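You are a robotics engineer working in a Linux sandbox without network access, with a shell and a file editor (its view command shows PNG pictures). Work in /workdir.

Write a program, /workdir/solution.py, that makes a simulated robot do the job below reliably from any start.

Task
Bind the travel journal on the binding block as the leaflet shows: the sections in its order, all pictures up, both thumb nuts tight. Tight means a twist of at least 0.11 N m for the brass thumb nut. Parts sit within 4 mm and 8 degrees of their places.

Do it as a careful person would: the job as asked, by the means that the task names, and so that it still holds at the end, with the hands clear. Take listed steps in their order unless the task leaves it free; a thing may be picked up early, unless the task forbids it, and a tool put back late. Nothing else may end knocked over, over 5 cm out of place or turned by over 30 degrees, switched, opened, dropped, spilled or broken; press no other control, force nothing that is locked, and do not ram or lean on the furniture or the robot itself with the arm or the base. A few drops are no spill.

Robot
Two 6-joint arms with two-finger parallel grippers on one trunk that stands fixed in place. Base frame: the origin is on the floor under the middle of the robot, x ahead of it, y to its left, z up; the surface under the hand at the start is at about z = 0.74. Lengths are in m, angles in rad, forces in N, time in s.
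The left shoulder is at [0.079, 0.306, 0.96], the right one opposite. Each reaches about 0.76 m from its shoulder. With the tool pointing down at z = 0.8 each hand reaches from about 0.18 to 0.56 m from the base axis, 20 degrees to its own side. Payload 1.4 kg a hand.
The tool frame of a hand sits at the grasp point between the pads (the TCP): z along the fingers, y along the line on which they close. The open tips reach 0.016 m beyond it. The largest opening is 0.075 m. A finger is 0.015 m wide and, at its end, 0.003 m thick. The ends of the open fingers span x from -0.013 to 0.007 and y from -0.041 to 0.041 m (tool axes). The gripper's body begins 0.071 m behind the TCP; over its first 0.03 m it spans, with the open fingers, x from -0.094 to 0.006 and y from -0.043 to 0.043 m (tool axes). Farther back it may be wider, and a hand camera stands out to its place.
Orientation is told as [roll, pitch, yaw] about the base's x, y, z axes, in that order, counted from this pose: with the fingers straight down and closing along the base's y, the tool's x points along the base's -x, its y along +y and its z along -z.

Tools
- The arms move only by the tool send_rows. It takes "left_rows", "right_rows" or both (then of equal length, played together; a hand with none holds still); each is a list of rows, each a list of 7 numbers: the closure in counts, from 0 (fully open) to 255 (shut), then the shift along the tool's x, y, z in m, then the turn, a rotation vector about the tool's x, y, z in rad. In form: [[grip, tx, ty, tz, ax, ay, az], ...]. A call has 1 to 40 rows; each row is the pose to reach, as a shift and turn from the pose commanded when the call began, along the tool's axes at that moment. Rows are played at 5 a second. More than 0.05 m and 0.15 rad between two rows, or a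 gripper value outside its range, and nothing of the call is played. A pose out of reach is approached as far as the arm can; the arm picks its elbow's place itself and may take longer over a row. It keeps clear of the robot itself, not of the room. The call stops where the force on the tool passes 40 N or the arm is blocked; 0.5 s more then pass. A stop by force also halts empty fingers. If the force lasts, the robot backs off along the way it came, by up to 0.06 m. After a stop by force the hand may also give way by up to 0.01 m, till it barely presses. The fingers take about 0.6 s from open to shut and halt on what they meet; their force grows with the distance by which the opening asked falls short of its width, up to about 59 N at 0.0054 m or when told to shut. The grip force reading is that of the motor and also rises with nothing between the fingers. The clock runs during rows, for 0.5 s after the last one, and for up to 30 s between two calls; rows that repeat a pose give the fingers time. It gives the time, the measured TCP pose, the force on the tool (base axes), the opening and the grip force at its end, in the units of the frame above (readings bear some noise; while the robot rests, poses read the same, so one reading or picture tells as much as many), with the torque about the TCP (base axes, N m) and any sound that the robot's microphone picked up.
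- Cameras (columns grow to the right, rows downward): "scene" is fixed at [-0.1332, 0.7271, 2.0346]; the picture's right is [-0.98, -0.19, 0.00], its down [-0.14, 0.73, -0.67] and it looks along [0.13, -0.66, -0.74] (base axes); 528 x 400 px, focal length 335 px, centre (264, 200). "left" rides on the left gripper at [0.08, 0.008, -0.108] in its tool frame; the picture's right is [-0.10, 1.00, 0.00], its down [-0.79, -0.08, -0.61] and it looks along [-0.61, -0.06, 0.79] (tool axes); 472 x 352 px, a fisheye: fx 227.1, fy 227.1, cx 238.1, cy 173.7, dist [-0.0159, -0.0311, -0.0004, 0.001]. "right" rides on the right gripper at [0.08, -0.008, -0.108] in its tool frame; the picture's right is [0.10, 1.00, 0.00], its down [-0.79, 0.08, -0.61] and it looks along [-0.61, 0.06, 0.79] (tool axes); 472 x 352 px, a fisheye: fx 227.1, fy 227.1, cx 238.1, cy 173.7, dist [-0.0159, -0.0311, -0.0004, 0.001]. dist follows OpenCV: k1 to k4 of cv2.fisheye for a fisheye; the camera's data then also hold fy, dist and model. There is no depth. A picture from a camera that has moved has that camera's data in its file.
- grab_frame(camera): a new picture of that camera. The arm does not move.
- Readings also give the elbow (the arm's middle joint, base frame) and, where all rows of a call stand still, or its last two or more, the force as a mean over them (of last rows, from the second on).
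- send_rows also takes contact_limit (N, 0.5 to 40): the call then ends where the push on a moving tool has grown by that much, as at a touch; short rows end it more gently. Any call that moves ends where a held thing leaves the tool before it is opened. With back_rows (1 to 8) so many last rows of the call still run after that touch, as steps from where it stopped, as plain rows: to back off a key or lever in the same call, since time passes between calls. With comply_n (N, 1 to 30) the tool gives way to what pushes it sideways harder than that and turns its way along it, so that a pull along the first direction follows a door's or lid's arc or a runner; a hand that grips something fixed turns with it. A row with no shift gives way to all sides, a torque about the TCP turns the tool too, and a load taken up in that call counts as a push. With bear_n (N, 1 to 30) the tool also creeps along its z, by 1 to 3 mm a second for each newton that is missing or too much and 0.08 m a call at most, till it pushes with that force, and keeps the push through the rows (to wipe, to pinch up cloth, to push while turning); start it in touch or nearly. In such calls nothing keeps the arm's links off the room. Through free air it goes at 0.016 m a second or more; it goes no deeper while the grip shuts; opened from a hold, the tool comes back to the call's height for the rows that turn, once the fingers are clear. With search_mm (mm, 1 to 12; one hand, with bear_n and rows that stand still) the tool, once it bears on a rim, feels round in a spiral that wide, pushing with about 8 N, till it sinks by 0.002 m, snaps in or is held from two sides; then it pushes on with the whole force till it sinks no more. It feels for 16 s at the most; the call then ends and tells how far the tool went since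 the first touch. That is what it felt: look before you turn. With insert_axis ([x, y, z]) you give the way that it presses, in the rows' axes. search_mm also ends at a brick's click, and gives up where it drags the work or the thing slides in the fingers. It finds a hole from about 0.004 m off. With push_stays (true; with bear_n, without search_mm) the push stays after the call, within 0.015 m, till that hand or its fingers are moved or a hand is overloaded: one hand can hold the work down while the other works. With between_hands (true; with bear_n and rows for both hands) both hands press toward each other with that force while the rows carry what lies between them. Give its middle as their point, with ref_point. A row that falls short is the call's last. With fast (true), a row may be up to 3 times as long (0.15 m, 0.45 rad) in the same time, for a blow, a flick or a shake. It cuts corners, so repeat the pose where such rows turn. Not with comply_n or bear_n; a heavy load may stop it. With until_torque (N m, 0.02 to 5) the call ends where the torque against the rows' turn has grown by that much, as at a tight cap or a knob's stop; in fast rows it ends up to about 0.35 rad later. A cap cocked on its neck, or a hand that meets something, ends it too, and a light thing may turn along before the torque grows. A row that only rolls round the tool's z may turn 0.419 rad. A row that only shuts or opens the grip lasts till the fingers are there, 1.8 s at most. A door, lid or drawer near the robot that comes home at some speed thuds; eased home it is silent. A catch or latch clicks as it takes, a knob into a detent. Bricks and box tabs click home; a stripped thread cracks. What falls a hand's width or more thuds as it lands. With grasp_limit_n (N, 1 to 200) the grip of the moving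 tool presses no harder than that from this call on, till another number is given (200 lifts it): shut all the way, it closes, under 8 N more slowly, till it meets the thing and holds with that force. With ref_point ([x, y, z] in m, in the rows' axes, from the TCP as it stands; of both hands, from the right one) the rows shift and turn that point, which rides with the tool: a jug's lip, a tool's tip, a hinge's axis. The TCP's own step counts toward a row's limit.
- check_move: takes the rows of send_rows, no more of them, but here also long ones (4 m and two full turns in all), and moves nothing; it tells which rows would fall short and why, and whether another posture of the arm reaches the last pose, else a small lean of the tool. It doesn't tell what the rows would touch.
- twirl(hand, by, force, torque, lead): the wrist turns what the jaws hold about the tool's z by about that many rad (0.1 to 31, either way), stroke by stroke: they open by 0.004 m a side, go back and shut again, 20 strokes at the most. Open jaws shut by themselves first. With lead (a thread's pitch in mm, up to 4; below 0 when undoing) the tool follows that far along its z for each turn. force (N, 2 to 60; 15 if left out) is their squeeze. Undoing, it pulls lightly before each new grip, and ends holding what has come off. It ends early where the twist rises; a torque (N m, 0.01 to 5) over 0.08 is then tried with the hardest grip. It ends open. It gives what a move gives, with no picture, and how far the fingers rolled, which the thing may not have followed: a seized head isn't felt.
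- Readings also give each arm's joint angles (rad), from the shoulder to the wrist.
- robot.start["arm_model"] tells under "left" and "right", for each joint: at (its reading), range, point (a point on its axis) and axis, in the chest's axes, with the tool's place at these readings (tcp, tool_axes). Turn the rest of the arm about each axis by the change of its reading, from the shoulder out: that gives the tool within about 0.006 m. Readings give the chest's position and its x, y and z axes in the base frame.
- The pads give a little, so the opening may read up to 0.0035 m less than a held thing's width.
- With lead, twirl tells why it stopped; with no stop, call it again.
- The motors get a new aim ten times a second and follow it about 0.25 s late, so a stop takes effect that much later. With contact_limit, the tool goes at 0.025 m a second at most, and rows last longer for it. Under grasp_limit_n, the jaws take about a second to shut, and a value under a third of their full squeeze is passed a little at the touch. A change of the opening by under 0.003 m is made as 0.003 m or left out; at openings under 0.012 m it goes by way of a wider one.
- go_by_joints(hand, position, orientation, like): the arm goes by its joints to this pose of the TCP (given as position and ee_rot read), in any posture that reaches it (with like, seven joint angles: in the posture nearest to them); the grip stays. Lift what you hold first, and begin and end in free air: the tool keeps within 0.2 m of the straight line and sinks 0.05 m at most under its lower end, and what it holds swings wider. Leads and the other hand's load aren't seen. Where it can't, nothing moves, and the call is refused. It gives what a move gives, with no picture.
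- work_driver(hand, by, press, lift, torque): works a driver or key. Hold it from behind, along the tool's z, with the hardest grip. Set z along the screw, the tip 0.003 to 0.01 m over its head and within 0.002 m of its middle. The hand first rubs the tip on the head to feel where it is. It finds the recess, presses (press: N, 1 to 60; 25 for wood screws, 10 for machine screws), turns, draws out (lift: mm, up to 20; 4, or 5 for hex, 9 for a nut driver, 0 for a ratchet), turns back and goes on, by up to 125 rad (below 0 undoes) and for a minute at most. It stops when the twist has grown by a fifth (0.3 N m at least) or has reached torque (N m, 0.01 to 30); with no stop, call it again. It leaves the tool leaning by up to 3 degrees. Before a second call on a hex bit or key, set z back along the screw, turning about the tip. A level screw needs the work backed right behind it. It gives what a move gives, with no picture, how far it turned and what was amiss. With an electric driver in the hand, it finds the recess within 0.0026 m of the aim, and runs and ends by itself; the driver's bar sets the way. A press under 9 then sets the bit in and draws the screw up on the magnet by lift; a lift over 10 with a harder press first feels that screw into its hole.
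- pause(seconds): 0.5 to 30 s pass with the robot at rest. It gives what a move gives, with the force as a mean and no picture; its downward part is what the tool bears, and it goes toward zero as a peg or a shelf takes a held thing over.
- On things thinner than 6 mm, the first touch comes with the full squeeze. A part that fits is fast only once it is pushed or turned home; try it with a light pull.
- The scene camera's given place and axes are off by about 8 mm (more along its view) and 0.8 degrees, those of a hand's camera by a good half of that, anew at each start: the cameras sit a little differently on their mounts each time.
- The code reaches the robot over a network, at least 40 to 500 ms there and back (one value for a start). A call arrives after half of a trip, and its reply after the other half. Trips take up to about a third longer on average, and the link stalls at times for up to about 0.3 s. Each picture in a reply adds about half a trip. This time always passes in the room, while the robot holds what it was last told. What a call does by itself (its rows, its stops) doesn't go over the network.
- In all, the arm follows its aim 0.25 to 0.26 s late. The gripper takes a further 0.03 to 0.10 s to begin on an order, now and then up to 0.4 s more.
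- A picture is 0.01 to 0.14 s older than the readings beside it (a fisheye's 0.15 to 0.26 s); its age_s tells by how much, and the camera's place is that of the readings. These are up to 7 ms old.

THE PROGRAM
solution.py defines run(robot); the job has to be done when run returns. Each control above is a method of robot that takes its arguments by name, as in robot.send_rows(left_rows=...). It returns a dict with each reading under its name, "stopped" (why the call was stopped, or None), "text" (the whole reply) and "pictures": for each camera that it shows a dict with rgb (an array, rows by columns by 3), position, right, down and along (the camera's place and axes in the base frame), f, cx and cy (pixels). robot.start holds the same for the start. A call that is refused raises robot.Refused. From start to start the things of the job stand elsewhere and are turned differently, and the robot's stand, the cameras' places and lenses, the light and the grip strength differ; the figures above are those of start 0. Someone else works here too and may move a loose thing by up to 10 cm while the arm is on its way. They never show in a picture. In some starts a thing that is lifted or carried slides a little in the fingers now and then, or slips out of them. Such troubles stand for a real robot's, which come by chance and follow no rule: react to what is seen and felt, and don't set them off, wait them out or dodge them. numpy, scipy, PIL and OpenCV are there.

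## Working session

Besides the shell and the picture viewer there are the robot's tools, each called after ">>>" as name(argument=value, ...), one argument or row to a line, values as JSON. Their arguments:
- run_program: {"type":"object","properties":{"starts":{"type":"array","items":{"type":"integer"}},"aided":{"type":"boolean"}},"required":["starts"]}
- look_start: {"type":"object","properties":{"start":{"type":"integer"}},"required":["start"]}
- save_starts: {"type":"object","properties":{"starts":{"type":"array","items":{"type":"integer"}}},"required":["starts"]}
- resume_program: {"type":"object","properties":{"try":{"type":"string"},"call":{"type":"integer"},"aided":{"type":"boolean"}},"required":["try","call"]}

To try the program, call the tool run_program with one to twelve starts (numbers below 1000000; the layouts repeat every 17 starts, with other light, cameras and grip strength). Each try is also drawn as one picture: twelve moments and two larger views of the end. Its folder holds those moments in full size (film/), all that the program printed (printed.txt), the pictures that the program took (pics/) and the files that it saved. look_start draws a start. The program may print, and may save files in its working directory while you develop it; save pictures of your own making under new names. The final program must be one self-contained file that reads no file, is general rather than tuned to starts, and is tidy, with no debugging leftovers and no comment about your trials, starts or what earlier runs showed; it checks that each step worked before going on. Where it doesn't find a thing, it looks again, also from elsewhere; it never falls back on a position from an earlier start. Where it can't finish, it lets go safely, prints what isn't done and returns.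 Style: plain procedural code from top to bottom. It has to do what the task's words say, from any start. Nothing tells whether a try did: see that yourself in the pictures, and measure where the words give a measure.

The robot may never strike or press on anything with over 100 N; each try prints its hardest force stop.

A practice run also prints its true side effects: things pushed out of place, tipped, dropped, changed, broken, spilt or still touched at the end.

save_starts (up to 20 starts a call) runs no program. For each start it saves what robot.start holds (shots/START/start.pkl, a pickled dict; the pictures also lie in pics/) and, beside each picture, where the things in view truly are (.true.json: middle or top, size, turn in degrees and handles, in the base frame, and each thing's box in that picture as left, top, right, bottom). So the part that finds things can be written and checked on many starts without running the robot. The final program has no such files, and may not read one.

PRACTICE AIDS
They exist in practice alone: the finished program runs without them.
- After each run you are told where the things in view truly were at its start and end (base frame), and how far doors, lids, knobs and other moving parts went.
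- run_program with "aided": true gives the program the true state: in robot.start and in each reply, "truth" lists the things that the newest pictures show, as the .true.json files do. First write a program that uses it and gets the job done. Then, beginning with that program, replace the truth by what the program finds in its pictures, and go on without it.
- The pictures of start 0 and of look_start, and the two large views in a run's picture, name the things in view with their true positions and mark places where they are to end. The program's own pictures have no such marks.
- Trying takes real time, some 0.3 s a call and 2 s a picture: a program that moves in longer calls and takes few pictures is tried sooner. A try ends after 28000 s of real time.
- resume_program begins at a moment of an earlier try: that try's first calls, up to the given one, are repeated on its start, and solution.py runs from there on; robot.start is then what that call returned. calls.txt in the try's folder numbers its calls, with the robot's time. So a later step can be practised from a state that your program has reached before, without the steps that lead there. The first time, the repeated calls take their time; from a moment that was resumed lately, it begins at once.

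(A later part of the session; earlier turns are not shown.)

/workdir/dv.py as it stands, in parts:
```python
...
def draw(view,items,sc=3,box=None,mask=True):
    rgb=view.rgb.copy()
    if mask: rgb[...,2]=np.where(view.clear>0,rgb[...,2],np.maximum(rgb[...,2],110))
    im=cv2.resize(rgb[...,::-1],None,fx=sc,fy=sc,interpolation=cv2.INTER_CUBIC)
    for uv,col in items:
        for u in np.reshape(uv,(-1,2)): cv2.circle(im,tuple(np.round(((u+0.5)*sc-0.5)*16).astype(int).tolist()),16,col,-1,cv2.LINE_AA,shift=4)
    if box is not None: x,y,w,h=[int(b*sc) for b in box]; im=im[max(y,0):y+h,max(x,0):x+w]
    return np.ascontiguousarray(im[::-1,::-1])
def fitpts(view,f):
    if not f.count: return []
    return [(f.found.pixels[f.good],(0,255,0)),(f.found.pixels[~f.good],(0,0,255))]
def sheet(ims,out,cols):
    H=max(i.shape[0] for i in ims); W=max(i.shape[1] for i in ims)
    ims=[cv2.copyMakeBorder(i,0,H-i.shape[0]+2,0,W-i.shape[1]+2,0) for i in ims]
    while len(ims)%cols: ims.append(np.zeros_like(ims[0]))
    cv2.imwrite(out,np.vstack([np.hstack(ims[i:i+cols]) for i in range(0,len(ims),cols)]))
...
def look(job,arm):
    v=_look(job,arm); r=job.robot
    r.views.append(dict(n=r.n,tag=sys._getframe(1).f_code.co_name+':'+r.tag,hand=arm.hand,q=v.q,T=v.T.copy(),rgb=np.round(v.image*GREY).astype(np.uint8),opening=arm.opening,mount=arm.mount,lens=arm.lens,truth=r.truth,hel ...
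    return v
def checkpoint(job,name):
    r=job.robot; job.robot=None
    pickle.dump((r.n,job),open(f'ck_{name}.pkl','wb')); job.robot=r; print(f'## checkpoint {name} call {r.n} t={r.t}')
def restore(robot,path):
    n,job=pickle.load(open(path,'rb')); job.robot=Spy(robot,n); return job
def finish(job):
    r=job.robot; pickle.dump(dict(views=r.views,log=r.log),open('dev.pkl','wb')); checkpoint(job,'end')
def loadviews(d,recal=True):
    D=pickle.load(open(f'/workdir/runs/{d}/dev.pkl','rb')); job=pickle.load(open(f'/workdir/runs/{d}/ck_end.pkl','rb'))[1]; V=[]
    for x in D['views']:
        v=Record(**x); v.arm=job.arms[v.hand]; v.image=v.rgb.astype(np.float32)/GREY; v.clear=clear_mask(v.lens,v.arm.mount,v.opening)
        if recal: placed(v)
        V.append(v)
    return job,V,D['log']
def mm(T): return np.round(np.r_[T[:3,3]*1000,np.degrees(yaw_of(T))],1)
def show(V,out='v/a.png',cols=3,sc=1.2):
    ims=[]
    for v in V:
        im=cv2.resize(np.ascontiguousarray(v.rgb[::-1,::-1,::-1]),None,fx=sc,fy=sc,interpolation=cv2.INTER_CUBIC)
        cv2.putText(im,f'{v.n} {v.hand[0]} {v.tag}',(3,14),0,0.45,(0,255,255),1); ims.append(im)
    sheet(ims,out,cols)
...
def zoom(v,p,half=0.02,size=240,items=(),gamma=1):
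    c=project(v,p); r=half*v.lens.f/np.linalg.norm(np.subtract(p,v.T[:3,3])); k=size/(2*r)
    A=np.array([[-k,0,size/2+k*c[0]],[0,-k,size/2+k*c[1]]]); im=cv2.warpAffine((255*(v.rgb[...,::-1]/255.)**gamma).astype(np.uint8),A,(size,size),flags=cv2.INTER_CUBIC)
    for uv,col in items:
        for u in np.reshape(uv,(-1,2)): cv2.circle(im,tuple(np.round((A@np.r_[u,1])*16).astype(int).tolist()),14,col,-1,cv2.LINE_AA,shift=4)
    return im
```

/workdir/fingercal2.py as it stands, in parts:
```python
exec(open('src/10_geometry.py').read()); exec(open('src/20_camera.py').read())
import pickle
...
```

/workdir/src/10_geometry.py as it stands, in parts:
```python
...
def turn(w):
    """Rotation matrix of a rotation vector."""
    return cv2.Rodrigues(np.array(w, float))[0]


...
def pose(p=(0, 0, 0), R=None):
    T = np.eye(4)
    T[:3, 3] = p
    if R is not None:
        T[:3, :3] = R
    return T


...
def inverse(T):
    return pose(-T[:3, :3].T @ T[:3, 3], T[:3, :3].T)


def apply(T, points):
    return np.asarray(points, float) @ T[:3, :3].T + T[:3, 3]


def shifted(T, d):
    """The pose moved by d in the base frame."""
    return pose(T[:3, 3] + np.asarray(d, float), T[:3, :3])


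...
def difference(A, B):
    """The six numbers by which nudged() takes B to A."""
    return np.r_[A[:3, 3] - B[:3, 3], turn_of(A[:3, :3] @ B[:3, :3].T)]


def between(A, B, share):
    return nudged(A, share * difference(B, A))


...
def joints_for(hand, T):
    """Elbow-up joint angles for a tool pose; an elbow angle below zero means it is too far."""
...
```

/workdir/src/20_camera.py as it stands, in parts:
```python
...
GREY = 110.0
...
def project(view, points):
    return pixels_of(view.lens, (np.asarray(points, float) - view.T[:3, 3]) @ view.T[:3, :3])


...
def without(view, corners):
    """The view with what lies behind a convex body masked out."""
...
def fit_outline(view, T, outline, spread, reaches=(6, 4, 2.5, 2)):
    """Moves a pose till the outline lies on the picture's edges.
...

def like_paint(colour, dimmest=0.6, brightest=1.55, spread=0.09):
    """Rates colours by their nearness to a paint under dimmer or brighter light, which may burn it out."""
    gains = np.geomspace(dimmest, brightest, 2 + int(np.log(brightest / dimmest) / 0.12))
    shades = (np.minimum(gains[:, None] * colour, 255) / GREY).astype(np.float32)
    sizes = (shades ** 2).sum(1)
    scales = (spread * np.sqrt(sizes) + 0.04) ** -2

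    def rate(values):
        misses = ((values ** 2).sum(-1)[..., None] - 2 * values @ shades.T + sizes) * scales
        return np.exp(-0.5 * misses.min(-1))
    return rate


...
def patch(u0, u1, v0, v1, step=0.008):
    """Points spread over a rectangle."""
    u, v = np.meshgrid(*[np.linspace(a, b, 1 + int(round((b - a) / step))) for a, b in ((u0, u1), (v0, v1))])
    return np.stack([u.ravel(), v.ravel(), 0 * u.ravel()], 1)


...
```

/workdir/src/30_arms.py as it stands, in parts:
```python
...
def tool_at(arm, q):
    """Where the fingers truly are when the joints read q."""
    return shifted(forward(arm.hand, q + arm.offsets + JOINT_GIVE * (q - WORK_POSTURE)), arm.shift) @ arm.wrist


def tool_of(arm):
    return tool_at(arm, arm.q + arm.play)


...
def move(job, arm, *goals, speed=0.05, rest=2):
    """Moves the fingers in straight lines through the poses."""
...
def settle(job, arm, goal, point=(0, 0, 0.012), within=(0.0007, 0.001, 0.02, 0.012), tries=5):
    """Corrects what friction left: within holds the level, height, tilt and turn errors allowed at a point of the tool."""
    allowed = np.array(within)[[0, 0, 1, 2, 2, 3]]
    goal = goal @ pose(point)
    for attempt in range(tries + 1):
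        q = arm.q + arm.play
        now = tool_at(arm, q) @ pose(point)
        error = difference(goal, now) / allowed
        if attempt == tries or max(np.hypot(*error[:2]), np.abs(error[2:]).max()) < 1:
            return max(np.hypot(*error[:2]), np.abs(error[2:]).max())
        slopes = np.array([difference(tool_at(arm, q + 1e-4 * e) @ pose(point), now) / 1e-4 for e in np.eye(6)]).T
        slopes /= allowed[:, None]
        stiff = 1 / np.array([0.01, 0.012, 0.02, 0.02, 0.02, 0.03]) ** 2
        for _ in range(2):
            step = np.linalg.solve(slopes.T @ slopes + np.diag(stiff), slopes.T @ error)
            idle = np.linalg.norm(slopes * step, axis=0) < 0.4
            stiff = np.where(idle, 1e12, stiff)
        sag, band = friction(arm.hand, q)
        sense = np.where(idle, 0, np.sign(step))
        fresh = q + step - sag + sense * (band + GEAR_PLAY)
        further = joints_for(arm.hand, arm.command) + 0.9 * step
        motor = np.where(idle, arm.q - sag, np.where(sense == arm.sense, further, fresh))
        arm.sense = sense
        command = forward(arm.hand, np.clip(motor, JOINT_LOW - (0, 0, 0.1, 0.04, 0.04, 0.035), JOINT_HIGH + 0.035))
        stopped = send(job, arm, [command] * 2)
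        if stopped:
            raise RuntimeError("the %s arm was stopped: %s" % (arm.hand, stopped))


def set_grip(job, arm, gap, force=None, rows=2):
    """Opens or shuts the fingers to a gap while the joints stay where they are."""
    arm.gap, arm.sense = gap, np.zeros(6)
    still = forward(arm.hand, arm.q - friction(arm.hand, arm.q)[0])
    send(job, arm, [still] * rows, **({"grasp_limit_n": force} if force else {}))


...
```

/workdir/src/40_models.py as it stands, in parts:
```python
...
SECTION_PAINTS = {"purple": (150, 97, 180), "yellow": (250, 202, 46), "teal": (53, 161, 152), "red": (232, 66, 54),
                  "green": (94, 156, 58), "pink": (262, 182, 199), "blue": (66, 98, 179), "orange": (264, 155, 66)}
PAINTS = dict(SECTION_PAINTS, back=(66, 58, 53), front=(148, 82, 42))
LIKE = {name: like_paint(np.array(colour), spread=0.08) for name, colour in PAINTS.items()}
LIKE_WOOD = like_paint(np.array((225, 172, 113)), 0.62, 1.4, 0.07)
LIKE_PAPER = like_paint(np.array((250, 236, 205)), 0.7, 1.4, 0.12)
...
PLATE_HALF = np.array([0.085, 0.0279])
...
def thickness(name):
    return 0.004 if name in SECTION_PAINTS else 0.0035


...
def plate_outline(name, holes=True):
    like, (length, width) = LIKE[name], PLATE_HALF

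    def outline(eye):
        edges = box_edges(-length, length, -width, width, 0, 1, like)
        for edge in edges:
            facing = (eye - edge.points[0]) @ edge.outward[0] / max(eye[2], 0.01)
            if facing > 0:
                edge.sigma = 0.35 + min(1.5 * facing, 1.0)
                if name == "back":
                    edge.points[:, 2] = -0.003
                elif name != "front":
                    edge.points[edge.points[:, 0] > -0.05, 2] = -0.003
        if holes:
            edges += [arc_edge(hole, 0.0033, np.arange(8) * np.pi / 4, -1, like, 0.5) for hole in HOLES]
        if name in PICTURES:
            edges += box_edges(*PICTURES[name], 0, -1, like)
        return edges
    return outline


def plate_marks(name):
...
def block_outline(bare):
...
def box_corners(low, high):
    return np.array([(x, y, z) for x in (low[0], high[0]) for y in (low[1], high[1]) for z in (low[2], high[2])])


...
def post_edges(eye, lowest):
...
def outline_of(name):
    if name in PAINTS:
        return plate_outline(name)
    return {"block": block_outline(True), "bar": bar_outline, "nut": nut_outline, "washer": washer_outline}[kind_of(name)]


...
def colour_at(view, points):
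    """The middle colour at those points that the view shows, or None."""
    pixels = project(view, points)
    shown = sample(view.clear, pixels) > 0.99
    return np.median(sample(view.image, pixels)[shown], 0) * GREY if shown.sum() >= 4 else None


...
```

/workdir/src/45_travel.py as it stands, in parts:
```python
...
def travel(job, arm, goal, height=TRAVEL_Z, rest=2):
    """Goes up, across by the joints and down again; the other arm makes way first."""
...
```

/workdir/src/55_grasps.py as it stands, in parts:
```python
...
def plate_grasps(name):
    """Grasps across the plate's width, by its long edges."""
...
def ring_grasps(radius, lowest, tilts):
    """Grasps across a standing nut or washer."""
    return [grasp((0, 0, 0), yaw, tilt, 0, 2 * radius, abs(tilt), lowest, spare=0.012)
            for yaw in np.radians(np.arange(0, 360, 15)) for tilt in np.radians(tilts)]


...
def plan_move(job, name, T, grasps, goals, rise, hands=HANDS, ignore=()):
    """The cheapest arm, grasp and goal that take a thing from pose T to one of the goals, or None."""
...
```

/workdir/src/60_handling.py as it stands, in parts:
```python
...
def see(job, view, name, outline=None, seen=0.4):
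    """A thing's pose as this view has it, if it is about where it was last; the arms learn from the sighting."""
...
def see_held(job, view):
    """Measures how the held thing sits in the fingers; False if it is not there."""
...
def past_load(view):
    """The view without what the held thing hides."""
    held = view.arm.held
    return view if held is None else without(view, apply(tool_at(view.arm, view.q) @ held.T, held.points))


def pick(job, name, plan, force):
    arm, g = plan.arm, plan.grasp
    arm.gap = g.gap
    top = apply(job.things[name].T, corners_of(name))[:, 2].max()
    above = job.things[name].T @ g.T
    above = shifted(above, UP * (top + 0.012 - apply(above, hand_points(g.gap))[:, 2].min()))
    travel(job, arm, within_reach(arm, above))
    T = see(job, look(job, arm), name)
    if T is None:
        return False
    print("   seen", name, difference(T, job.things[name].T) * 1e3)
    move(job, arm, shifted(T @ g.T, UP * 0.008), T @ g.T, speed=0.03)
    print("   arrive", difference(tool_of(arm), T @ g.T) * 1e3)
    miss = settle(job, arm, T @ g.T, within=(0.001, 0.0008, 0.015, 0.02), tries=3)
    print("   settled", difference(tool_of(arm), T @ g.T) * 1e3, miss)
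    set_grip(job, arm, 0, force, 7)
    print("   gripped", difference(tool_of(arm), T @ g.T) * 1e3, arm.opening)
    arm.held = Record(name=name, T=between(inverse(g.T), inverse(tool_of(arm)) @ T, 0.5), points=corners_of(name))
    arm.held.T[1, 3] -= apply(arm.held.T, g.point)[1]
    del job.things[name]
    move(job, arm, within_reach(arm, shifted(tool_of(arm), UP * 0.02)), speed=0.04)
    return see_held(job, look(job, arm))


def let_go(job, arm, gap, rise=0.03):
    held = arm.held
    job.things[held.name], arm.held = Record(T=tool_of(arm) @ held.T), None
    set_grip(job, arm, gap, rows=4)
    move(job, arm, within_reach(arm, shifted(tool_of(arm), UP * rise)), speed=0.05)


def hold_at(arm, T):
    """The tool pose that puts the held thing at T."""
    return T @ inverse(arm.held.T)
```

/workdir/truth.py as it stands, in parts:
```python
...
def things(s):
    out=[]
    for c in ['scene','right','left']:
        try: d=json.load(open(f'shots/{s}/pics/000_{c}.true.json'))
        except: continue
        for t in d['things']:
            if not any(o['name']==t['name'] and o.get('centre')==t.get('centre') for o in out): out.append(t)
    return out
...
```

View /workdir/v/a.png

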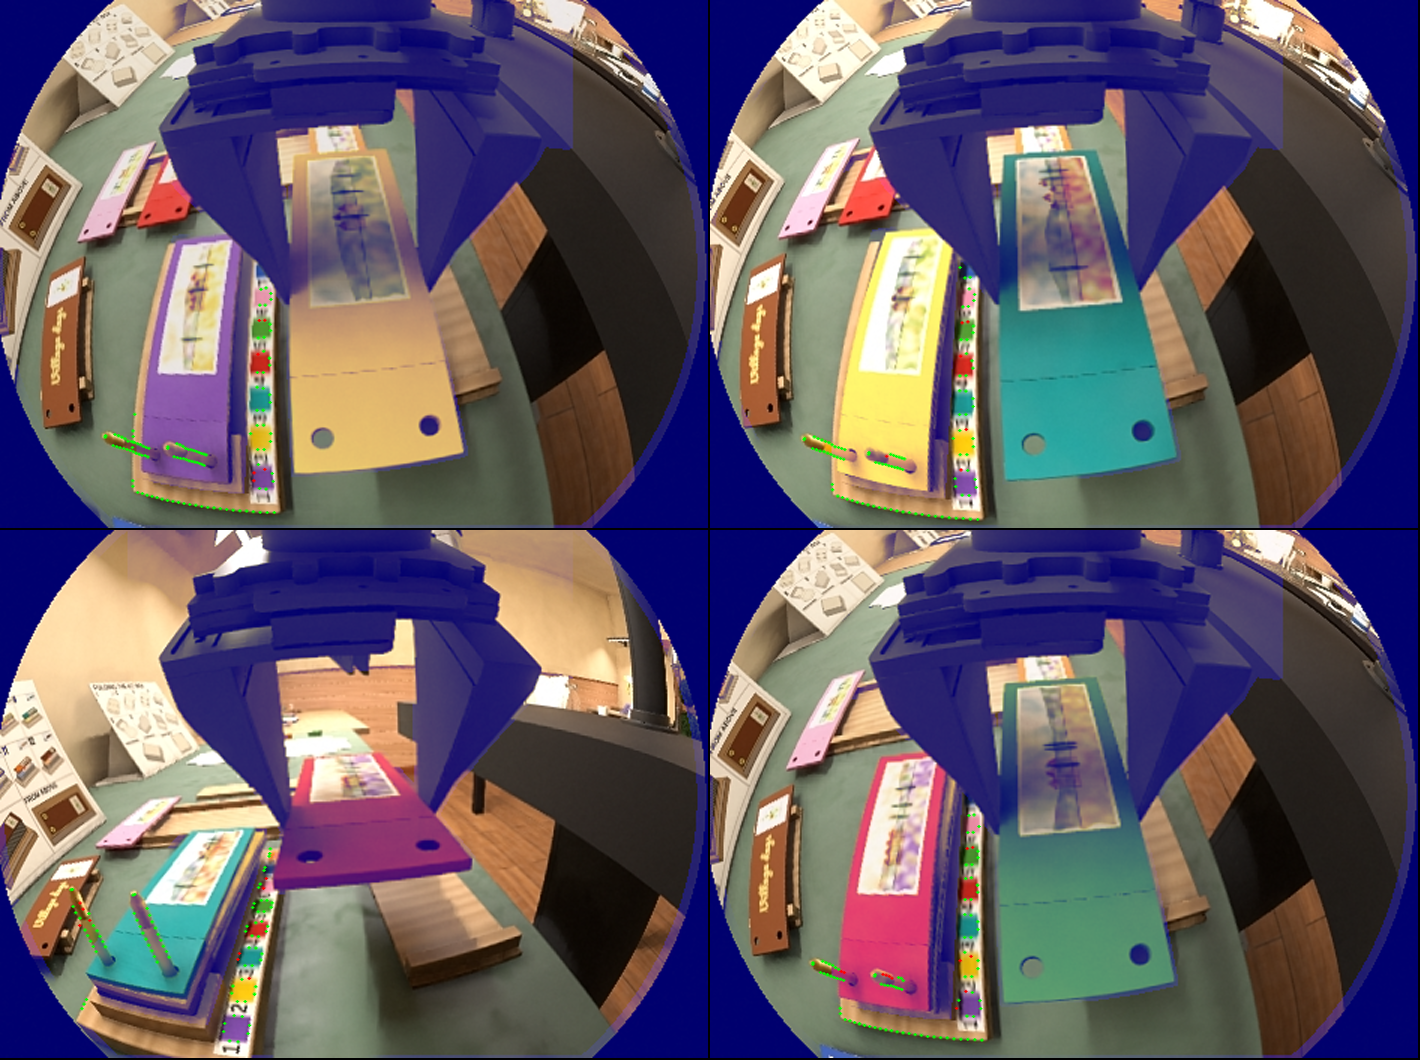

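```bash
cd /workdir; python3 - <<'E'
import re
s=open('src/30_arms.py').read()
s=s.replace("""        further = joints_for(arm.hand, arm.command) + 0.9 * step
""","""        further = np.clip(joints_for(arm.hand, arm.command) + 0.9 * step, fresh - 0.005, fresh + 0.005)
""")
open('src/30_arms.py','w').write(s)
s=open('src/60_handling.py').read()
s=s.replace("""    set_grip(job, arm, 0, force, 7)
""","""    before = tool_of(arm)
    set_grip(job, arm, 0, force, 7)
""").replace("T=between(inverse(g.T), inverse(tool_of(arm)) @ T, 0.5)","T=inverse(before) @ T")
open('src/60_handling.py','w').write(s)
E
cat > solution.py <<'E'
import sys; sys.path.insert(0,'/workdir')
from dv import *
def tr(job,key):
    print('   truth',[(t['name'][:9],t['centre'],t.get('yaw'),t.get('tilt')) for t in job.robot.truth if any(k in t['name'] for k in key.split())])
def see_posts(job,v,z):
    v=past_load(v); w=without(v,apply(job.things['block'].T,box_corners((-0.087,-0.031,0),(0.087,0.031,z))))
    B=see(job,w,'block',block_outline(False),seen=0.15); v.T=w.T; print('   block',B is not None)
    g=(B if B is not None else job.things['block'].T)@POCKET
    f=fit_outline(v,g,lambda eye:post_edges(eye,z+0.007),[.001,.001,.0003,.005,.005,.02],(3,2,2)); print('   posts',f.support,f.seen,difference(f.T,g)*1e3,mm(f.T)); return f.T,B
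def run(robot):
    job=restore(robot,'/workdir/runs/011_start6/ck_end.pkl'); L,R=job.arms['left'],job.arms['right']
    try:
        z=0.0195; done=['back','purple','yellow','teal','red']
        for name in ['green','pink','blue','orange','front']:
            z+=thickness(name); B=job.things['block'].T
            if name!='green':
                plan=plan_move(job,name,job.things[name].T,plate_grasps(name),[B@pose((0,0,z))],0.068-z,ignore=['block','bar']+done); arm=plan.arm
                print(name,arm.hand,pick(job,name,plan,25),job.robot.t)
                travel(job,arm,hold_at(arm,shifted(B@pose((0,0,0.066)),(-0.1,0,0))),0.83)
            else: arm=L
            v=look(job,arm); see_held(job,v); P,B=see_posts(job,v,z-thickness(name)); B=shifted(B,(P@inverse(POCKET)@pose((-0.073,0,0)))[:3,3]-apply(B,(-0.073,0,0))); print('block',mm(B))
            T=hold_at(arm,B@pose((0,0,0.063))); move(job,arm,T,speed=0.08)
            settle(job,arm,T,apply(arm.held.T,(-0.073,0,0)),within=(.001,.0015,.03,.015),tries=3); see_held(job,look(job,arm))
            T=hold_at(arm,B@pose((0,0,max(0.05,z+0.005)))); move(job,arm,T,speed=0.02); print('on',difference(tool_of(arm),T)*1e3)
            if z<0.04: T=hold_at(arm,B@pose((0,0,z+0.005))); move(job,arm,T,speed=0.04); print('down',difference(tool_of(arm),T)*1e3)
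            let_go(job,arm,0.07); job.things[name].T=B@pose((0,0,z)); T=see(job,look(job,arm),name); print('lies',T is not None and difference(T,B@pose((0,0,z)))*1e3); tr(job,name+' bar'); done.append(name)
        checkpoint(job,'plates')
        ws=[t for t in job.truth if 'washer' in t['name']]; ns=[t for t in job.truth if 'nut' in t['name']]
        for k,t in enumerate(ws): job.things[f'{k} washer']=Record(T=pose((*t['centre'][:2],0.7585)))
        for k,t in enumerate(ns): job.things[f'{k} nut']=Record(T=pose((*t['centre'][:2],0.7465)))
        for k in range(2):
            name=f'{k} washer'; at=job.things['block'].T@pose(HOLES[k]+(0,0,z+0.0025))
            plan=plan_move(job,name,job.things[name].T,ring_grasps(0.009,-0.0025,(0,10,20,30)),[pose(at[:3,3],turn((0,0,a))) for a in np.arange(24)*np.pi/12],0.035,ignore=['block','bar','0 washer']+done); arm=plan.arm
            print(name,arm.hand,plan.cost,pick(job,name,plan,15),job.robot.t); goal=plan.goal
            travel(job,arm,shifted(hold_at(arm,shifted(goal,UP*0.028)),(-0.025,0,0)),0.835)
            v=look(job,arm); see_held(job,v); P,_=see_posts(job,v,z); tip=apply(P,(0,POST_Y*(1-2*k),POST_TOP))
            goal=pose(tip,goal[:3,:3]); T=hold_at(arm,shifted(goal,UP*0.005)); move(job,arm,T,speed=0.03); settle(job,arm,T,arm.held.T[:3,3]); print('settled',difference(tool_of(arm),T)*1e3); see_held(job,look(job,arm))
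            T=hold_at(arm,shifted(goal,UP*-0.008)); move(job,arm,T,speed=0.02); print('down',difference(tool_of(arm),T)*1e3); see_held(job,look(job,arm))
            let_go(job,arm,0.03); look(job,arm); tr(job,'washer bar front')
        checkpoint(job,'washers')
    except Exception: traceback.print_exc()
    finish(job)
E
```

```text
(no output)
```

>>> resume_program(
  try="011_start6",
  call=217,
  aided=true,
)

```text
start 6: the program ran to its end; ended at 617 s after 61 calls; force stops 0; side effects: none; picture: runs/012_start6/film.png
truly, at the start (base frame, m): binding block middle [0.408, 0.07, 0.755], turned -91.0 degrees; brass post bar middle [0.561, -0.361, 0.77], turned 125.0 degrees; black back cover middle [0.257, 0.059, 0.756], turned -86.0 degrees; purple journal section middle [0.386, -0.15, 0.756], turned -89.0 degrees; yellow journal section middle [0.278, 0.28, 0.756], turned -90.0 degrees; teal journal section middle [0.542, 0.281, 0.756], turned -90.0 degrees; red journal section middle [0.474, -0.148, 0.756], turned -89.0 degrees; green journal section middle [0.366, 0.28, 0.756], turned -90.0 degrees; pink journal section middle [0.562, -0.146, 0.756], turned -89.0 degrees; blue journal section middle [0.454, 0.281, 0.756], turned -90.0 degrees; orange journal section middle [0.298, -0.151, 0.756], turned -89.0 degrees; brown front cover middle [0.566, 0.052, 0.756], turned -73.0 degrees; leather washer middle [0.385, -0.288, 0.758], turned 90.0 degrees; leather washer middle [0.435, -0.288, 0.758], turned 90.0 degrees; brass thumb nut middle [0.26, -0.354, 0.746], turned 176.0 degrees; brass thumb nut middle [0.323, -0.002, 0.746], turned 9.0 degrees
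truly, at the end (base frame, m): binding block middle [0.408, 0.07, 0.755], turned -91.0 degrees; black back cover middle [0.409, 0.07, 0.772], turned -91.0 degrees; purple journal section middle [0.403, 0.071, 0.775], turned -94.0 degrees; yellow journal section middle [0.404, 0.071, 0.779], turned -94.0 degrees; teal journal section middle [0.408, 0.07, 0.783], turned -91.0 degrees; red journal section middle [0.407, 0.071, 0.787], turned -92.0 degrees; green journal section middle [0.407, 0.07, 0.791], turned -92.0 degrees; pink journal section middle [0.408, 0.071, 0.795], turned -91.0 degrees; blue journal section middle [0.408, 0.07, 0.799], turned -91.0 degrees; orange journal section middle [0.407, 0.071, 0.803], turned -92.0 degrees; brown front cover middle [0.566, 0.052, 0.756], turned -73.0 degrees; leather washer middle [0.385, -0.288, 0.758], turned 90.0 degrees; leather washer middle [0.435, -0.288, 0.758], turned 90.0 degrees; brass thumb nut middle [0.26, -0.354, 0.746], turned 176.0 degrees; brass thumb nut middle [0.323, -0.002, 0.746], turned 9.0 degrees; drying rest middle [0.566, 0.052, 0.747], turned -73.0 degrees
truly, parts that move: white card box left front ear turns from 90 (shut) to 0 (open) degrees: -0 at the start, -0 to -0 on the way, -0 at the end
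410.5 143.8 766.8 -91.3]
block [408.3  70.9 770.8 -91.8]
   held pink 0.74 0.88 [ 0.19 -0.09 -0.72  4.93  6.33 -6.11] opening 0.055
on [ 1.05  3.22  7.   12.7  -3.84  2.64]
down [  1.95   4.67  14.2   25.   -12.84   3.38]
lies False
   truth [('brass pos', [0.409, 0.144, 0.796], -92.0, 0), ('pink jour', [0.412, 0.08, 0.813], -92.0, 12)]
   seen blue [-0.69  0.29 -0.12  0.    0.   -0.14]
   arrive [-0.59  0.84  0.86 -1.65 -4.07  4.25]
   settled [-0.87  0.25 -0.45 -1.27 -1.14  2.61] 0.8863332813811049
   gripped [-0.76  0.13  0.05 -2.05 -2.26  2.6 ] 0.0554
   held blue 0.66 0.88 [ 0.4   0.03 -0.35  8.04  7.29 -4.13] opening 0.0554
blue left True 560.0
   held blue 0.83 0.88 [-0.08  0.06  0.11  3.04  0.31  0.34] opening 0.0554
   block True
   posts 0.9642857142857143 1.0 [ 0.22  1.13  0.07 -1.43 -1.   -7.46] [409.5 143.6 766.4 -91.9]
block [407.6  70.6 770.4 -91.5]
   held blue 0.8 0.88 [ 0.06 -0.05  0.04 -1.46 -1.18 -0.63] opening 0.0554
on [-0.79  0.26  0.6   2.82  3.21 -1.06]
down [-1.25  0.61 -1.23  1.44  1.42 -1.06]
lies [ 0.09 -1.28  0.78  0.    0.    1.74]
   truth [('brass pos', [0.409, 0.144, 0.796], -92.0, 0), ('blue jour', [0.408, 0.07, 0.799], -91.0, 0)]
   seen orange [ 0.62  0.82  2.89  0.    0.   -1.04]
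   arrive [-0.04  0.4   0.4   3.02  0.81 -1.74]
   settled [-0.04  0.4   0.4   3.02  0.81 -1.74] 0.4877369752004368
   gripped [ 0.25 -0.16  1.28  0.83 -0.33 -1.74] 0.055
   held orange 0.92 0.89 [-0.74 -0.1   0.3  11.53 -1.85  4.26] opening 0.055
orange left True 591.7
   held orange 0.88 0.89 [-0.03  0.05 -0.05  0.88  0.45  0.18] opening 0.055
   block True
   posts 0.9583333333333334 1.0 [ 0.15  0.84  0.04 -0.27 -0.22 -0.61] [409.1 143.4 766.7 -91.4]
block [407.4  70.4 770.7 -91.4]
   held orange 0.86 0.89 [-0.06 -0.06  0.1  -4.49 -1.74 -0.05] opening 0.055
on [-0.95 -0.08  0.4   0.57  1.11  2.45]
down [-1.25  0.12 -0.57  0.26  0.6   2.26]
lies [ 0.42 -0.69  0.48  0.    0.   -2.96]
   truth [('brass pos', [0.409, 0.144, 0.796], -92.0, 0), ('orange jo', [0.407, 0.071, 0.803], -92.0, 0)]
front left False 616.6
Traceback (most recent call last):
  File "solution.py", line 19, in run
    travel(job,arm,hold_at(arm,shifted(B@pose((0,0,0.066)),(-0.1,0,0))),0.83)
                   ~~~~~~~^^^^^^^^^^^^^^^^^^^^^^^^^^^^^^^^^^^^^^^^^^^^^
  File "/workdir/src/60_handling.py", line 82, in hold_at
    return T @ inverse(arm.held.T)
                       ^^^^^^^^^^
AttributeError: 'NoneType' object has no attribute 'T'
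## checkpoint end call 278 t=616.6
```

```bash
cd /workdir; head -30 runs/012_start6/printed.txt; cat > t1.py <<'E'
from dv import *
job,V,log=loadviews('012_start6')
for v in V: print(v.n,v.tag,v.held and v.held[0],mm(tool_at(v.arm,v.q)),v.q)
show([V[i] for i in (3,4,5,6,7,-1)],sc=1.0)
E
python3 t1.py
```

```text
   held green 0.89 0.88 [-0.02 -0.01  0.05  1.93 -0.02  0.04] opening 0.0554
   block True
   posts 0.85 1.0 [-0.04  1.12  0.02 -0.32 -0.89  1.57] [409.7 142.7 766.  -91.4]
block [407.7  69.7 770.  -91.5]
   held green 0.83 0.88 [ 0.16  0.   -0.1  -2.27 -0.83 -0.44] opening 0.0554
on [-1.67  0.7  -0.91  4.56  6.    0.09]
down [-1.27  0.35  0.27  4.02  5.66  0.09]
lies [-0.35 -0.59  1.5   0.    0.    0.46]
   truth [('brass pos', [0.409, 0.144, 0.796], -92.0, 0), ('green jou', [0.407, 0.07, 0.791], -91.0, 0)]
   seen pink [ 0.87 -0.06 -2.56  0.    0.   -5.55]
   arrive [-0.59  0.11 -0.09  0.82 -0.67  2.73]
   settled [-0.59  0.11 -0.09  0.82 -0.67  2.73] 0.6101030553453131
   gripped [ 0.09  0.3   0.91  1.55 -3.33  2.73] 0.055
   held pink 0.96 0.88 [ 1.03  0.05 -0.92 -3.17  5.64  6.14] opening 0.055
pink right True 517.9
   held pink 0.86 0.88 [-0.01  0.01  0.09  2.81 -0.96 -1.27] opening 0.055
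   block True
   posts 0.75 1.0 [ 0.58  1.01  0.22 -0.98  1.88  7.94] [410.5 143.8 766.8 -91.3]
block [408.3  70.9 770.8 -91.8]
   held pink 0.74 0.88 [ 0.19 -0.09 -0.72  4.93  6.33 -6.11] opening 0.055
on [ 1.05  3.22  7.   12.7  -3.84  2.64]
down [  1.95   4.67  14.2   25.   -12.84   3.38]
lies False
   truth [('brass pos', [0.409, 0.144, 0.796], -92.0, 0), ('pink jour', [0.412, 0.08, 0.813], -92.0, 12)]
   seen blue [-0.69  0.29 -0.12  0.    0.   -0.14]
   arrive [-0.59  0.84  0.86 -1.65 -4.07  4.25]
   settled [-0.87  0.25 -0.45 -1.27 -1.14  2.61] 0.8863332813811049
   gripped [-0.76  0.13  0.05 -2.05 -2.26  2.6 ] 0.0554
   held blue 0.66 0.88 [ 0.4   0.03 -0.35  8.04  7.29 -4.13] opening 0.0554
blue left True 560.0
218 run: green [306.4  81.4 846.4  88.2] [-0.83  0.42  1.86  0.83  1.58  0.74]
221 run: green [407.8  81.7 842.5  88.5] [-0.65  0.69  1.45  0.96  1.58  0.91]
226 run: None [407.2  81.4 837.6  88.5] [-0.65  0.7   1.45  0.96  1.58  0.91]
229 pick: None [ 560.8 -139.5  786.1  -88.3] [ 0.27  1.09  0.93  0.96  1.14 -1.36]
233 pick: pink [ 562.5 -141.5  785.8  -88.9] [ 0.26  1.09  0.92  0.97  1.14 -1.36]
235 run: pink [307.6  75.9 845.  -90.9] [ 0.98  0.59  1.61  0.54  1.33 -0.59]
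238 run: pink [408.3  77.  842.5 -91.4] [ 0.81  0.85  1.16  0.76  1.27 -0.75]
243 run: None [408.9  80.  848.8 -91.3] [ 0.8   0.83  1.17  0.74  1.26 -0.75]
246 pick: None [453.7 288.7 786.8  90.1] [-0.13  0.66  1.74  0.71  1.6   1.4 ]
251 pick: blue [451.8 291.8 787.2  90.4] [-0.12  0.66  1.75  0.7   1.59  1.4 ]
253 run: blue [306.5  79.3 846.2  88.5] [-0.83  0.43  1.85  0.83  1.58  0.73]
255 run: blue [407.3  81.5 841.6  88.4] [-0.65  0.69  1.45  0.96  1.59  0.91]
260 run: None [405.7  82.7 845.4  88.4] [-0.65  0.68  1.45  0.98  1.59  0.91]
262 pick: None [ 293.6 -140.5  787.3   91. ] [-1.1   1.03  1.05  0.86  1.68  0.41]
266 pick: orange [ 298.4 -138.   793.3   91.1] [-1.09  1.01  1.04  0.87  1.68  0.42]
268 run: orange [307.2  84.6 847.3  88.6] [-0.74  0.29  2.02  0.67  1.74  0.8 ]
271 run: orange [408.   85.2 844.9  88.9] [-0.58  0.58  1.61  0.81  1.75  0.96]
276 run: None [406.9  84.7 852.2  88.9] [-0.58  0.57  1.59  0.85  1.76  0.97]
278 pick: None [559.1  69.6 786.7 106.8] [-0.34  1.    1.16  0.56  2.07  0.8 ]
```

View /workdir/v/a.png

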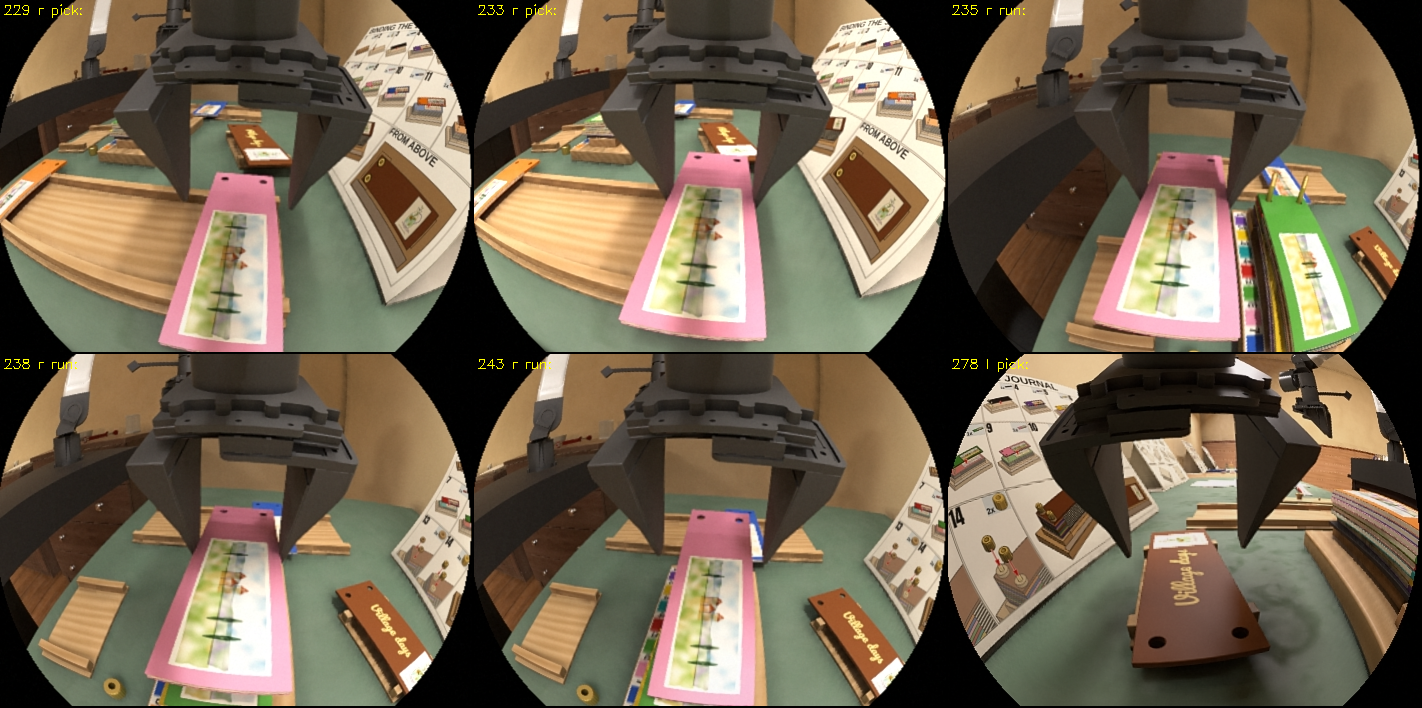

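```bash
cd /workdir; cat > t1.py <<'E'
from dv import *
job,V,log=loadviews('012_start6')
v=V[-1]; T=v.things['front']; print(mm(T))
f=fit_outline(v,T,outline_of('front'),STANDING,(8,5,3,2,2)); print(f.support,f.seen,mm(f.T),np.bincount(f.found.edge[f.good]),np.bincount(f.found.edge))
pts=np.vstack([e.points for e in outline_of('front')(apply(inverse(T),v.T[:3,3]))])
print(colour_at(v,apply(T,plate_marks('front')[0][1])), colour_at(v,apply(T,patch(-0.08,-0.04,-0.01,0.01))))
sheet([draw(v,fitpts(v,f)+[(project(v,apply(f.T,pts)),(255,255,0))],sc=4,box=(140,20,200,200))],'v/a.png',1)
E
python3 t1.py
```

```text
[564.7  52.1 757.5 -73.5]
0.5060975609756098 1.0 [565.3  52.4 755.9 -73.4] [ 6 40  8  3  4  4  0  8  7  3] [ 7 42  8  3  8  4  0  8  7  3]
[135.08  94.07  76.03] [110.48  77.8   65.17]
```

View /workdir/v/a.png

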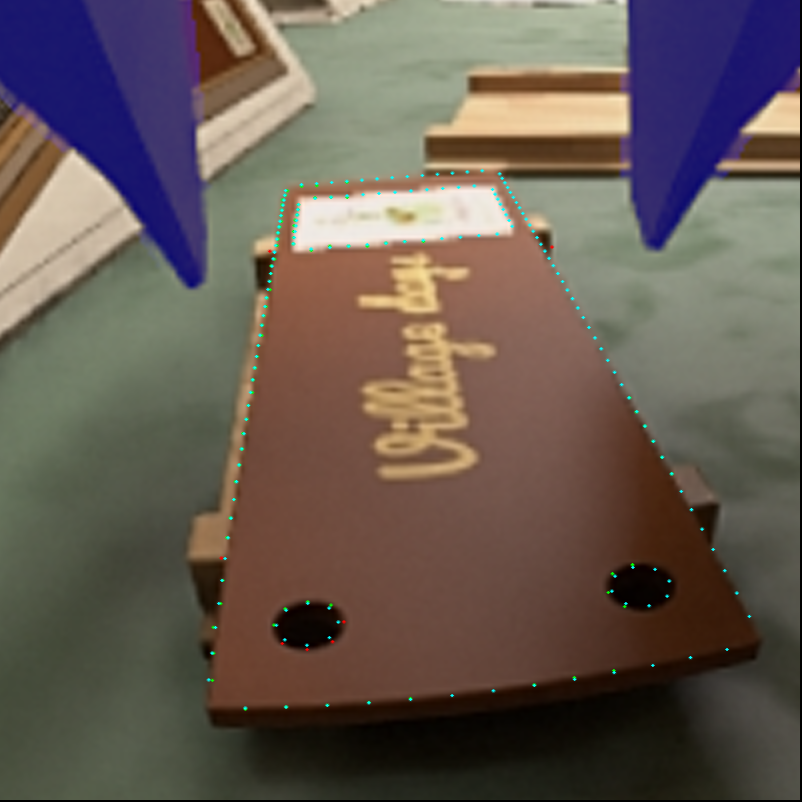

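```bash
cd /workdir; python3 - <<'E'
s=open('src/20_camera.py').read()
s=s.replace('''def like_paint(colour, dimmest=0.6, brightest=1.55, spread=0.09):
    """Rates colours by their nearness to a paint under dimmer or brighter light, which may burn it out."""
    gains = np.geomspace(dimmest, brightest, 2 + int(np.log(brightest / dimmest) / 0.12))
    shades = (np.minimum(gains[:, None] * colour, 255) / GREY).astype(np.float32)
''','''def like_paint(colour, dimmest=0.6, brightest=1.55, spread=0.09, sheens=(0,)):
    """Rates colours by their nearness to a paint under dimmer or brighter light, which may burn it out."""
    gains = np.geomspace(dimmest, brightest, 2 + int(np.log(brightest / dimmest) / 0.12))
    shades = np.vstack([np.hypot(gains[:, None] * colour, sheen) for sheen in sheens])
    shades = (np.minimum(shades, 255) / GREY).astype(np.float32)
''')
open('src/20_camera.py','w').write(s)
s=open('src/40_models.py').read()
s=s.replace('''LIKE_WOOD =''','''LIKE_NEAR = {name: like_paint(np.array(colour), 0.45, 1.6, 0.08, (0, 45, 70)) for name, colour in PAINTS.items()}
LIKE_WOOD =''',1).replace("like, (length, width) = LIKE[name], PLATE_HALF","like, (length, width) = LIKE_NEAR[name], PLATE_HALF")
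open('src/40_models.py','w').write(s)
E
python3 t1.py; python3 - <<'E'
s=open('/workdir/solution.py').read()
s=s.replace("011_start6","012_start6").replace("z=0.0195; done=['back','purple','yellow','teal','red']","z=0.0355; done=['back']+list(SECTION_PAINTS)").replace("['green','pink','blue','orange','front']","['front']")
open('/workdir/solution.py','w').write(s)
E
```

```text
[564.7  52.1 757.5 -73.5]
0.926829268292683 1.0 [565.2  52.7 756.  -73.4] [38 39 13 11  6  7  8  8 11 11] [42 42 13 13  8  8  8  8 11 11]
[135.08  94.07  76.03] [110.48  77.8   65.17]
```

>>> resume_program(
  try="012_start6",
  call=278,
  aided=true,
)

```text
start 6: the program ran to its end; ended at 735 s after 59 calls; force stops 0; side effects: none; picture: runs/013_start6/film.png
truly, at the start (base frame, m): binding block middle [0.408, 0.07, 0.755], turned -91.0 degrees; brass post bar middle [0.561, -0.361, 0.77], turned 125.0 degrees; black back cover middle [0.257, 0.059, 0.756], turned -86.0 degrees; purple journal section middle [0.386, -0.15, 0.756], turned -89.0 degrees; yellow journal section middle [0.278, 0.28, 0.756], turned -90.0 degrees; teal journal section middle [0.542, 0.281, 0.756], turned -90.0 degrees; red journal section middle [0.474, -0.148, 0.756], turned -89.0 degrees; green journal section middle [0.366, 0.28, 0.756], turned -90.0 degrees; pink journal section middle [0.562, -0.146, 0.756], turned -89.0 degrees; blue journal section middle [0.454, 0.281, 0.756], turned -90.0 degrees; orange journal section middle [0.298, -0.151, 0.756], turned -89.0 degrees; brown front cover middle [0.566, 0.052, 0.756], turned -73.0 degrees; leather washer middle [0.385, -0.288, 0.758], turned 90.0 degrees; leather washer middle [0.435, -0.288, 0.758], turned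 90.0 degrees; brass thumb nut middle [0.26, -0.354, 0.746], turned 176.0 degrees; brass thumb nut middle [0.323, -0.002, 0.746], turned 9.0 degrees
truly, at the end (base frame, m): binding block middle [0.408, 0.07, 0.755], turned -91.0 degrees; brass post bar middle [0.41, 0.144, 0.796], turned -92.0 degrees; black back cover middle [0.409, 0.07, 0.772], turned -91.0 degrees; purple journal section middle [0.403, 0.071, 0.775], turned -94.0 degrees; yellow journal section middle [0.404, 0.071, 0.779], turned -94.0 degrees; teal journal section middle [0.408, 0.07, 0.783], turned -91.0 degrees; red journal section middle [0.407, 0.071, 0.787], turned -92.0 degrees; green journal section middle [0.408, 0.07, 0.791], turned -92.0 degrees; pink journal section middle [0.408, 0.071, 0.795], turned -91.0 degrees; blue journal section middle [0.408, 0.07, 0.799], turned -91.0 degrees; orange journal section middle [0.407, 0.071, 0.803], turned -92.0 degrees; brown front cover middle [0.409, 0.071, 0.807], turned -91.0 degrees; leather washer middle [0.396, 0.151, 0.817], turned 174.0 degrees; brass thumb nut middle [0.323, -0.002, 0.746], turned 9.0 degrees; drying rest middle [0.41, 0.28, 0.747], turned -90.0 degrees; drying rest middle [0.257, 0.059, 0.747], turned -86.0 degrees
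rue 633.0
   held front 0.5 0.86 [-0.37 -0.27  0.36 -0.3  -0.19  2.56] opening 0.055
   block True
   posts 0.7 1.0 [ 1.43 -0.27  0.23  0.33 -0.67 -5.51] [411.9 143.7 766.7 -91.5]
block [410.4  70.7 770.7 -91.2]
   held front 0.5 0.87 [-0.31 -0.15  0.29 -2.26  1.08  2.09] opening 0.055
on [-1.9   0.72 -0.51  4.32  0.6  -2.37]
down [-2.01  0.64  0.32  5.41  4.74 -2.58]
lies [-0.34  0.52 -0.36  0.    0.   -3.5 ]
   truth [('brass pos', [0.409, 0.144, 0.796], -92.0, 0), ('brown fro', [0.408, 0.071, 0.807], -91.0, 0)]
## checkpoint plates call 296 t=652.0
   seen 0 washer [-0.62  2.   -1.37  0.    0.   -0.06]
   arrive [0.12 0.49 0.92 0.85 3.94 3.39]
   settled [ 0.13  0.5   0.32  2.16 -2.11  3.4 ] 0.5574066835294331
   gripped [ 0.17  0.51 -0.08  2.08 -1.7   3.4 ] 0.016
   held 0 washer 1.0 0.6 [-2.06 -0.11  0.47  0.66 21.24 -0.16] opening 0.016
0 washer right 0.6601878326445554 True 673.6
   held 0 washer 0.48 0.6 [ -2.18   0.08  -1.23  -1.24 -64.33   0.26] opening 0.016
   block True
   posts 0.3333333333333333 1.0 [  0.97   1.74   0.3   -2.46   2.69 -11.39] [408.8 145.1 766.4 -92. ]
settled [-0.46 -0.26  0.51  3.48  0.93 -2.83]
   held 0 washer 0.86 0.6 [-0.1   0.05  0.25 -0.37 23.16  0.07] opening 0.016
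down [  1.69   2.68  12.52  12.95 -12.02   0.72]
   held 0 washer 0.41 0.63 [  -1.18   -0.04   -1.18    1.73 -106.16   -0.27] opening 0.016
   truth [('brass pos', [0.409, 0.144, 0.796], -92.0, 0), ('brown fro', [0.408, 0.071, 0.807], -91.0, 0)]
   seen 1 washer [-1.08  1.42 -1.72  0.    0.    0.09]
   arrive [-1.27 -0.75  0.54 -0.12  4.37  1.29]
   settled [ 0.64 -0.46  0.72  0.79 -1.51  1.3 ] 0.903664970230561
   gripped [ 1.06 -0.39  0.58  0.86 -1.65  1.31] 0.0172
   held 1 washer 0.95 0.63 [-1.81 -0.16  0.04  0.79 30.85 -0.24] opening 0.0172
1 washer right 0.6123702574693413 True 710.5
   held 1 washer 0.48 0.6 [  -2.36    0.18   -1.6    -1.88 -101.12    0.34] opening 0.0172
   block True
   posts 0.5 1.0 [ 0.88  1.44  0.29 -1.93  2.45 -7.33] [409.5 144.7 767.2 -92. ]
settled [-0.37 -0.36 -0.8   0.24  2.53 -0.69]
   held 1 washer 0.48 0.6 [  -1.95    0.26   -1.75   -2.18 -123.2     0.43] opening 0.0172
down [ 1.49  1.98  8.67 12.06 -7.17 -0.41]
   held 1 washer 0.24 0.6 [ -1.8   -0.07  -0.86   1.03 -71.53  -0.26] opening 0.0172
   truth [('brass pos', [0.41, 0.144, 0.796], -92.0, 0), ('brown fro', [0.409, 0.071, 0.807], -91.0, 0), ('leather w', [0.396, 0.151, 0.817], 174.0, 63)]
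## checkpoint washers call 337 t=734.6
## checkpoint end call 337 t=734.6
```

```bash
cd /workdir; cat > t1.py <<'E'
from dv import *
job,V,log=loadviews('013_start6')
for i,v in enumerate(V): print(i,v.n,v.tag,v.held and v.held[0],mm(tool_at(v.arm,v.q)),v.q)
ims=[]
for v in V[6:]:
    T=tool_at(v.arm,v.q); ims.append(zoom(v,apply(T,(0,0,0.015)),0.04,350))
sheet(ims,'v/a.png',4)
E
python3 t1.py
```

```text
0 280 pick: None [559.7  68.4 786.7 106.5] [-0.34  1.    1.16  0.56  2.08  0.81]
1 287 pick: front [564.2  66.7 789.  106.1] [-0.34  1.    1.15  0.55  2.08  0.8 ]
2 289 run: front [305.4  85.5 846.7  88.5] [-0.56  0.12  2.31  0.32  2.11  0.89]
3 291 run: front [410.5  85.9 845.4  88.4] [-0.41  0.44  1.87  0.51  2.16  1.06]
4 296 run: None [408.9  85.9 858.1  88.5] [-0.41  0.42  1.85  0.56  2.17  1.06]
5 299 pick: None [ 382.  -282.1  788.4  120.2] [0.19 0.33 2.28 0.3  2.06 1.14]
6 305 pick: 0 washer [ 381.1 -280.4  789.8  120.2] [0.2  0.32 2.29 0.3  2.06 1.15]
7 307 run: 0 washer [ 397.1  134.7  852.8 -120.1] [ 0.91  0.83  1.19  0.52  1.48 -0.17]
8 310 run: 0 washer [ 422.9  137.6  844.5 -120.1] [ 0.88  0.92  1.07  0.55  1.46 -0.2 ]
9 312 run: 0 washer [ 424.4  139.6  843.  -119.7] [ 0.88  0.9   1.13  0.48  1.46 -0.2 ]
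10 315 run: None [ 423.5  138.2  870.1 -119.7] [ 0.88  0.87  1.07  0.57  1.46 -0.2 ]
11 317 pick: None [ 429.4 -284.2  789.9  135.3] [0.14 0.41 2.17 0.18 1.98 0.8 ]
12 323 pick: 1 washer [ 430.  -282.5  790.   135. ] [0.15 0.41 2.17 0.18 1.98 0.81]
13 325 run: 1 washer [ 361.1  136.2  851.9 -120.1] [ 0.98  0.74  1.36  0.43  1.52 -0.11]
14 332 run: 1 washer [ 387.9  139.4  843.9 -120.1] [ 0.93  0.82  1.25  0.46  1.5  -0.15]
15 334 run: 1 washer [ 389.7  141.6  840.3 -120. ] [ 0.93  0.83  1.27  0.42  1.5  -0.15]
16 337 run: None [ 388.5  139.8  869.  -120. ] [ 0.93  0.78  1.22  0.51  1.5  -0.15]
```

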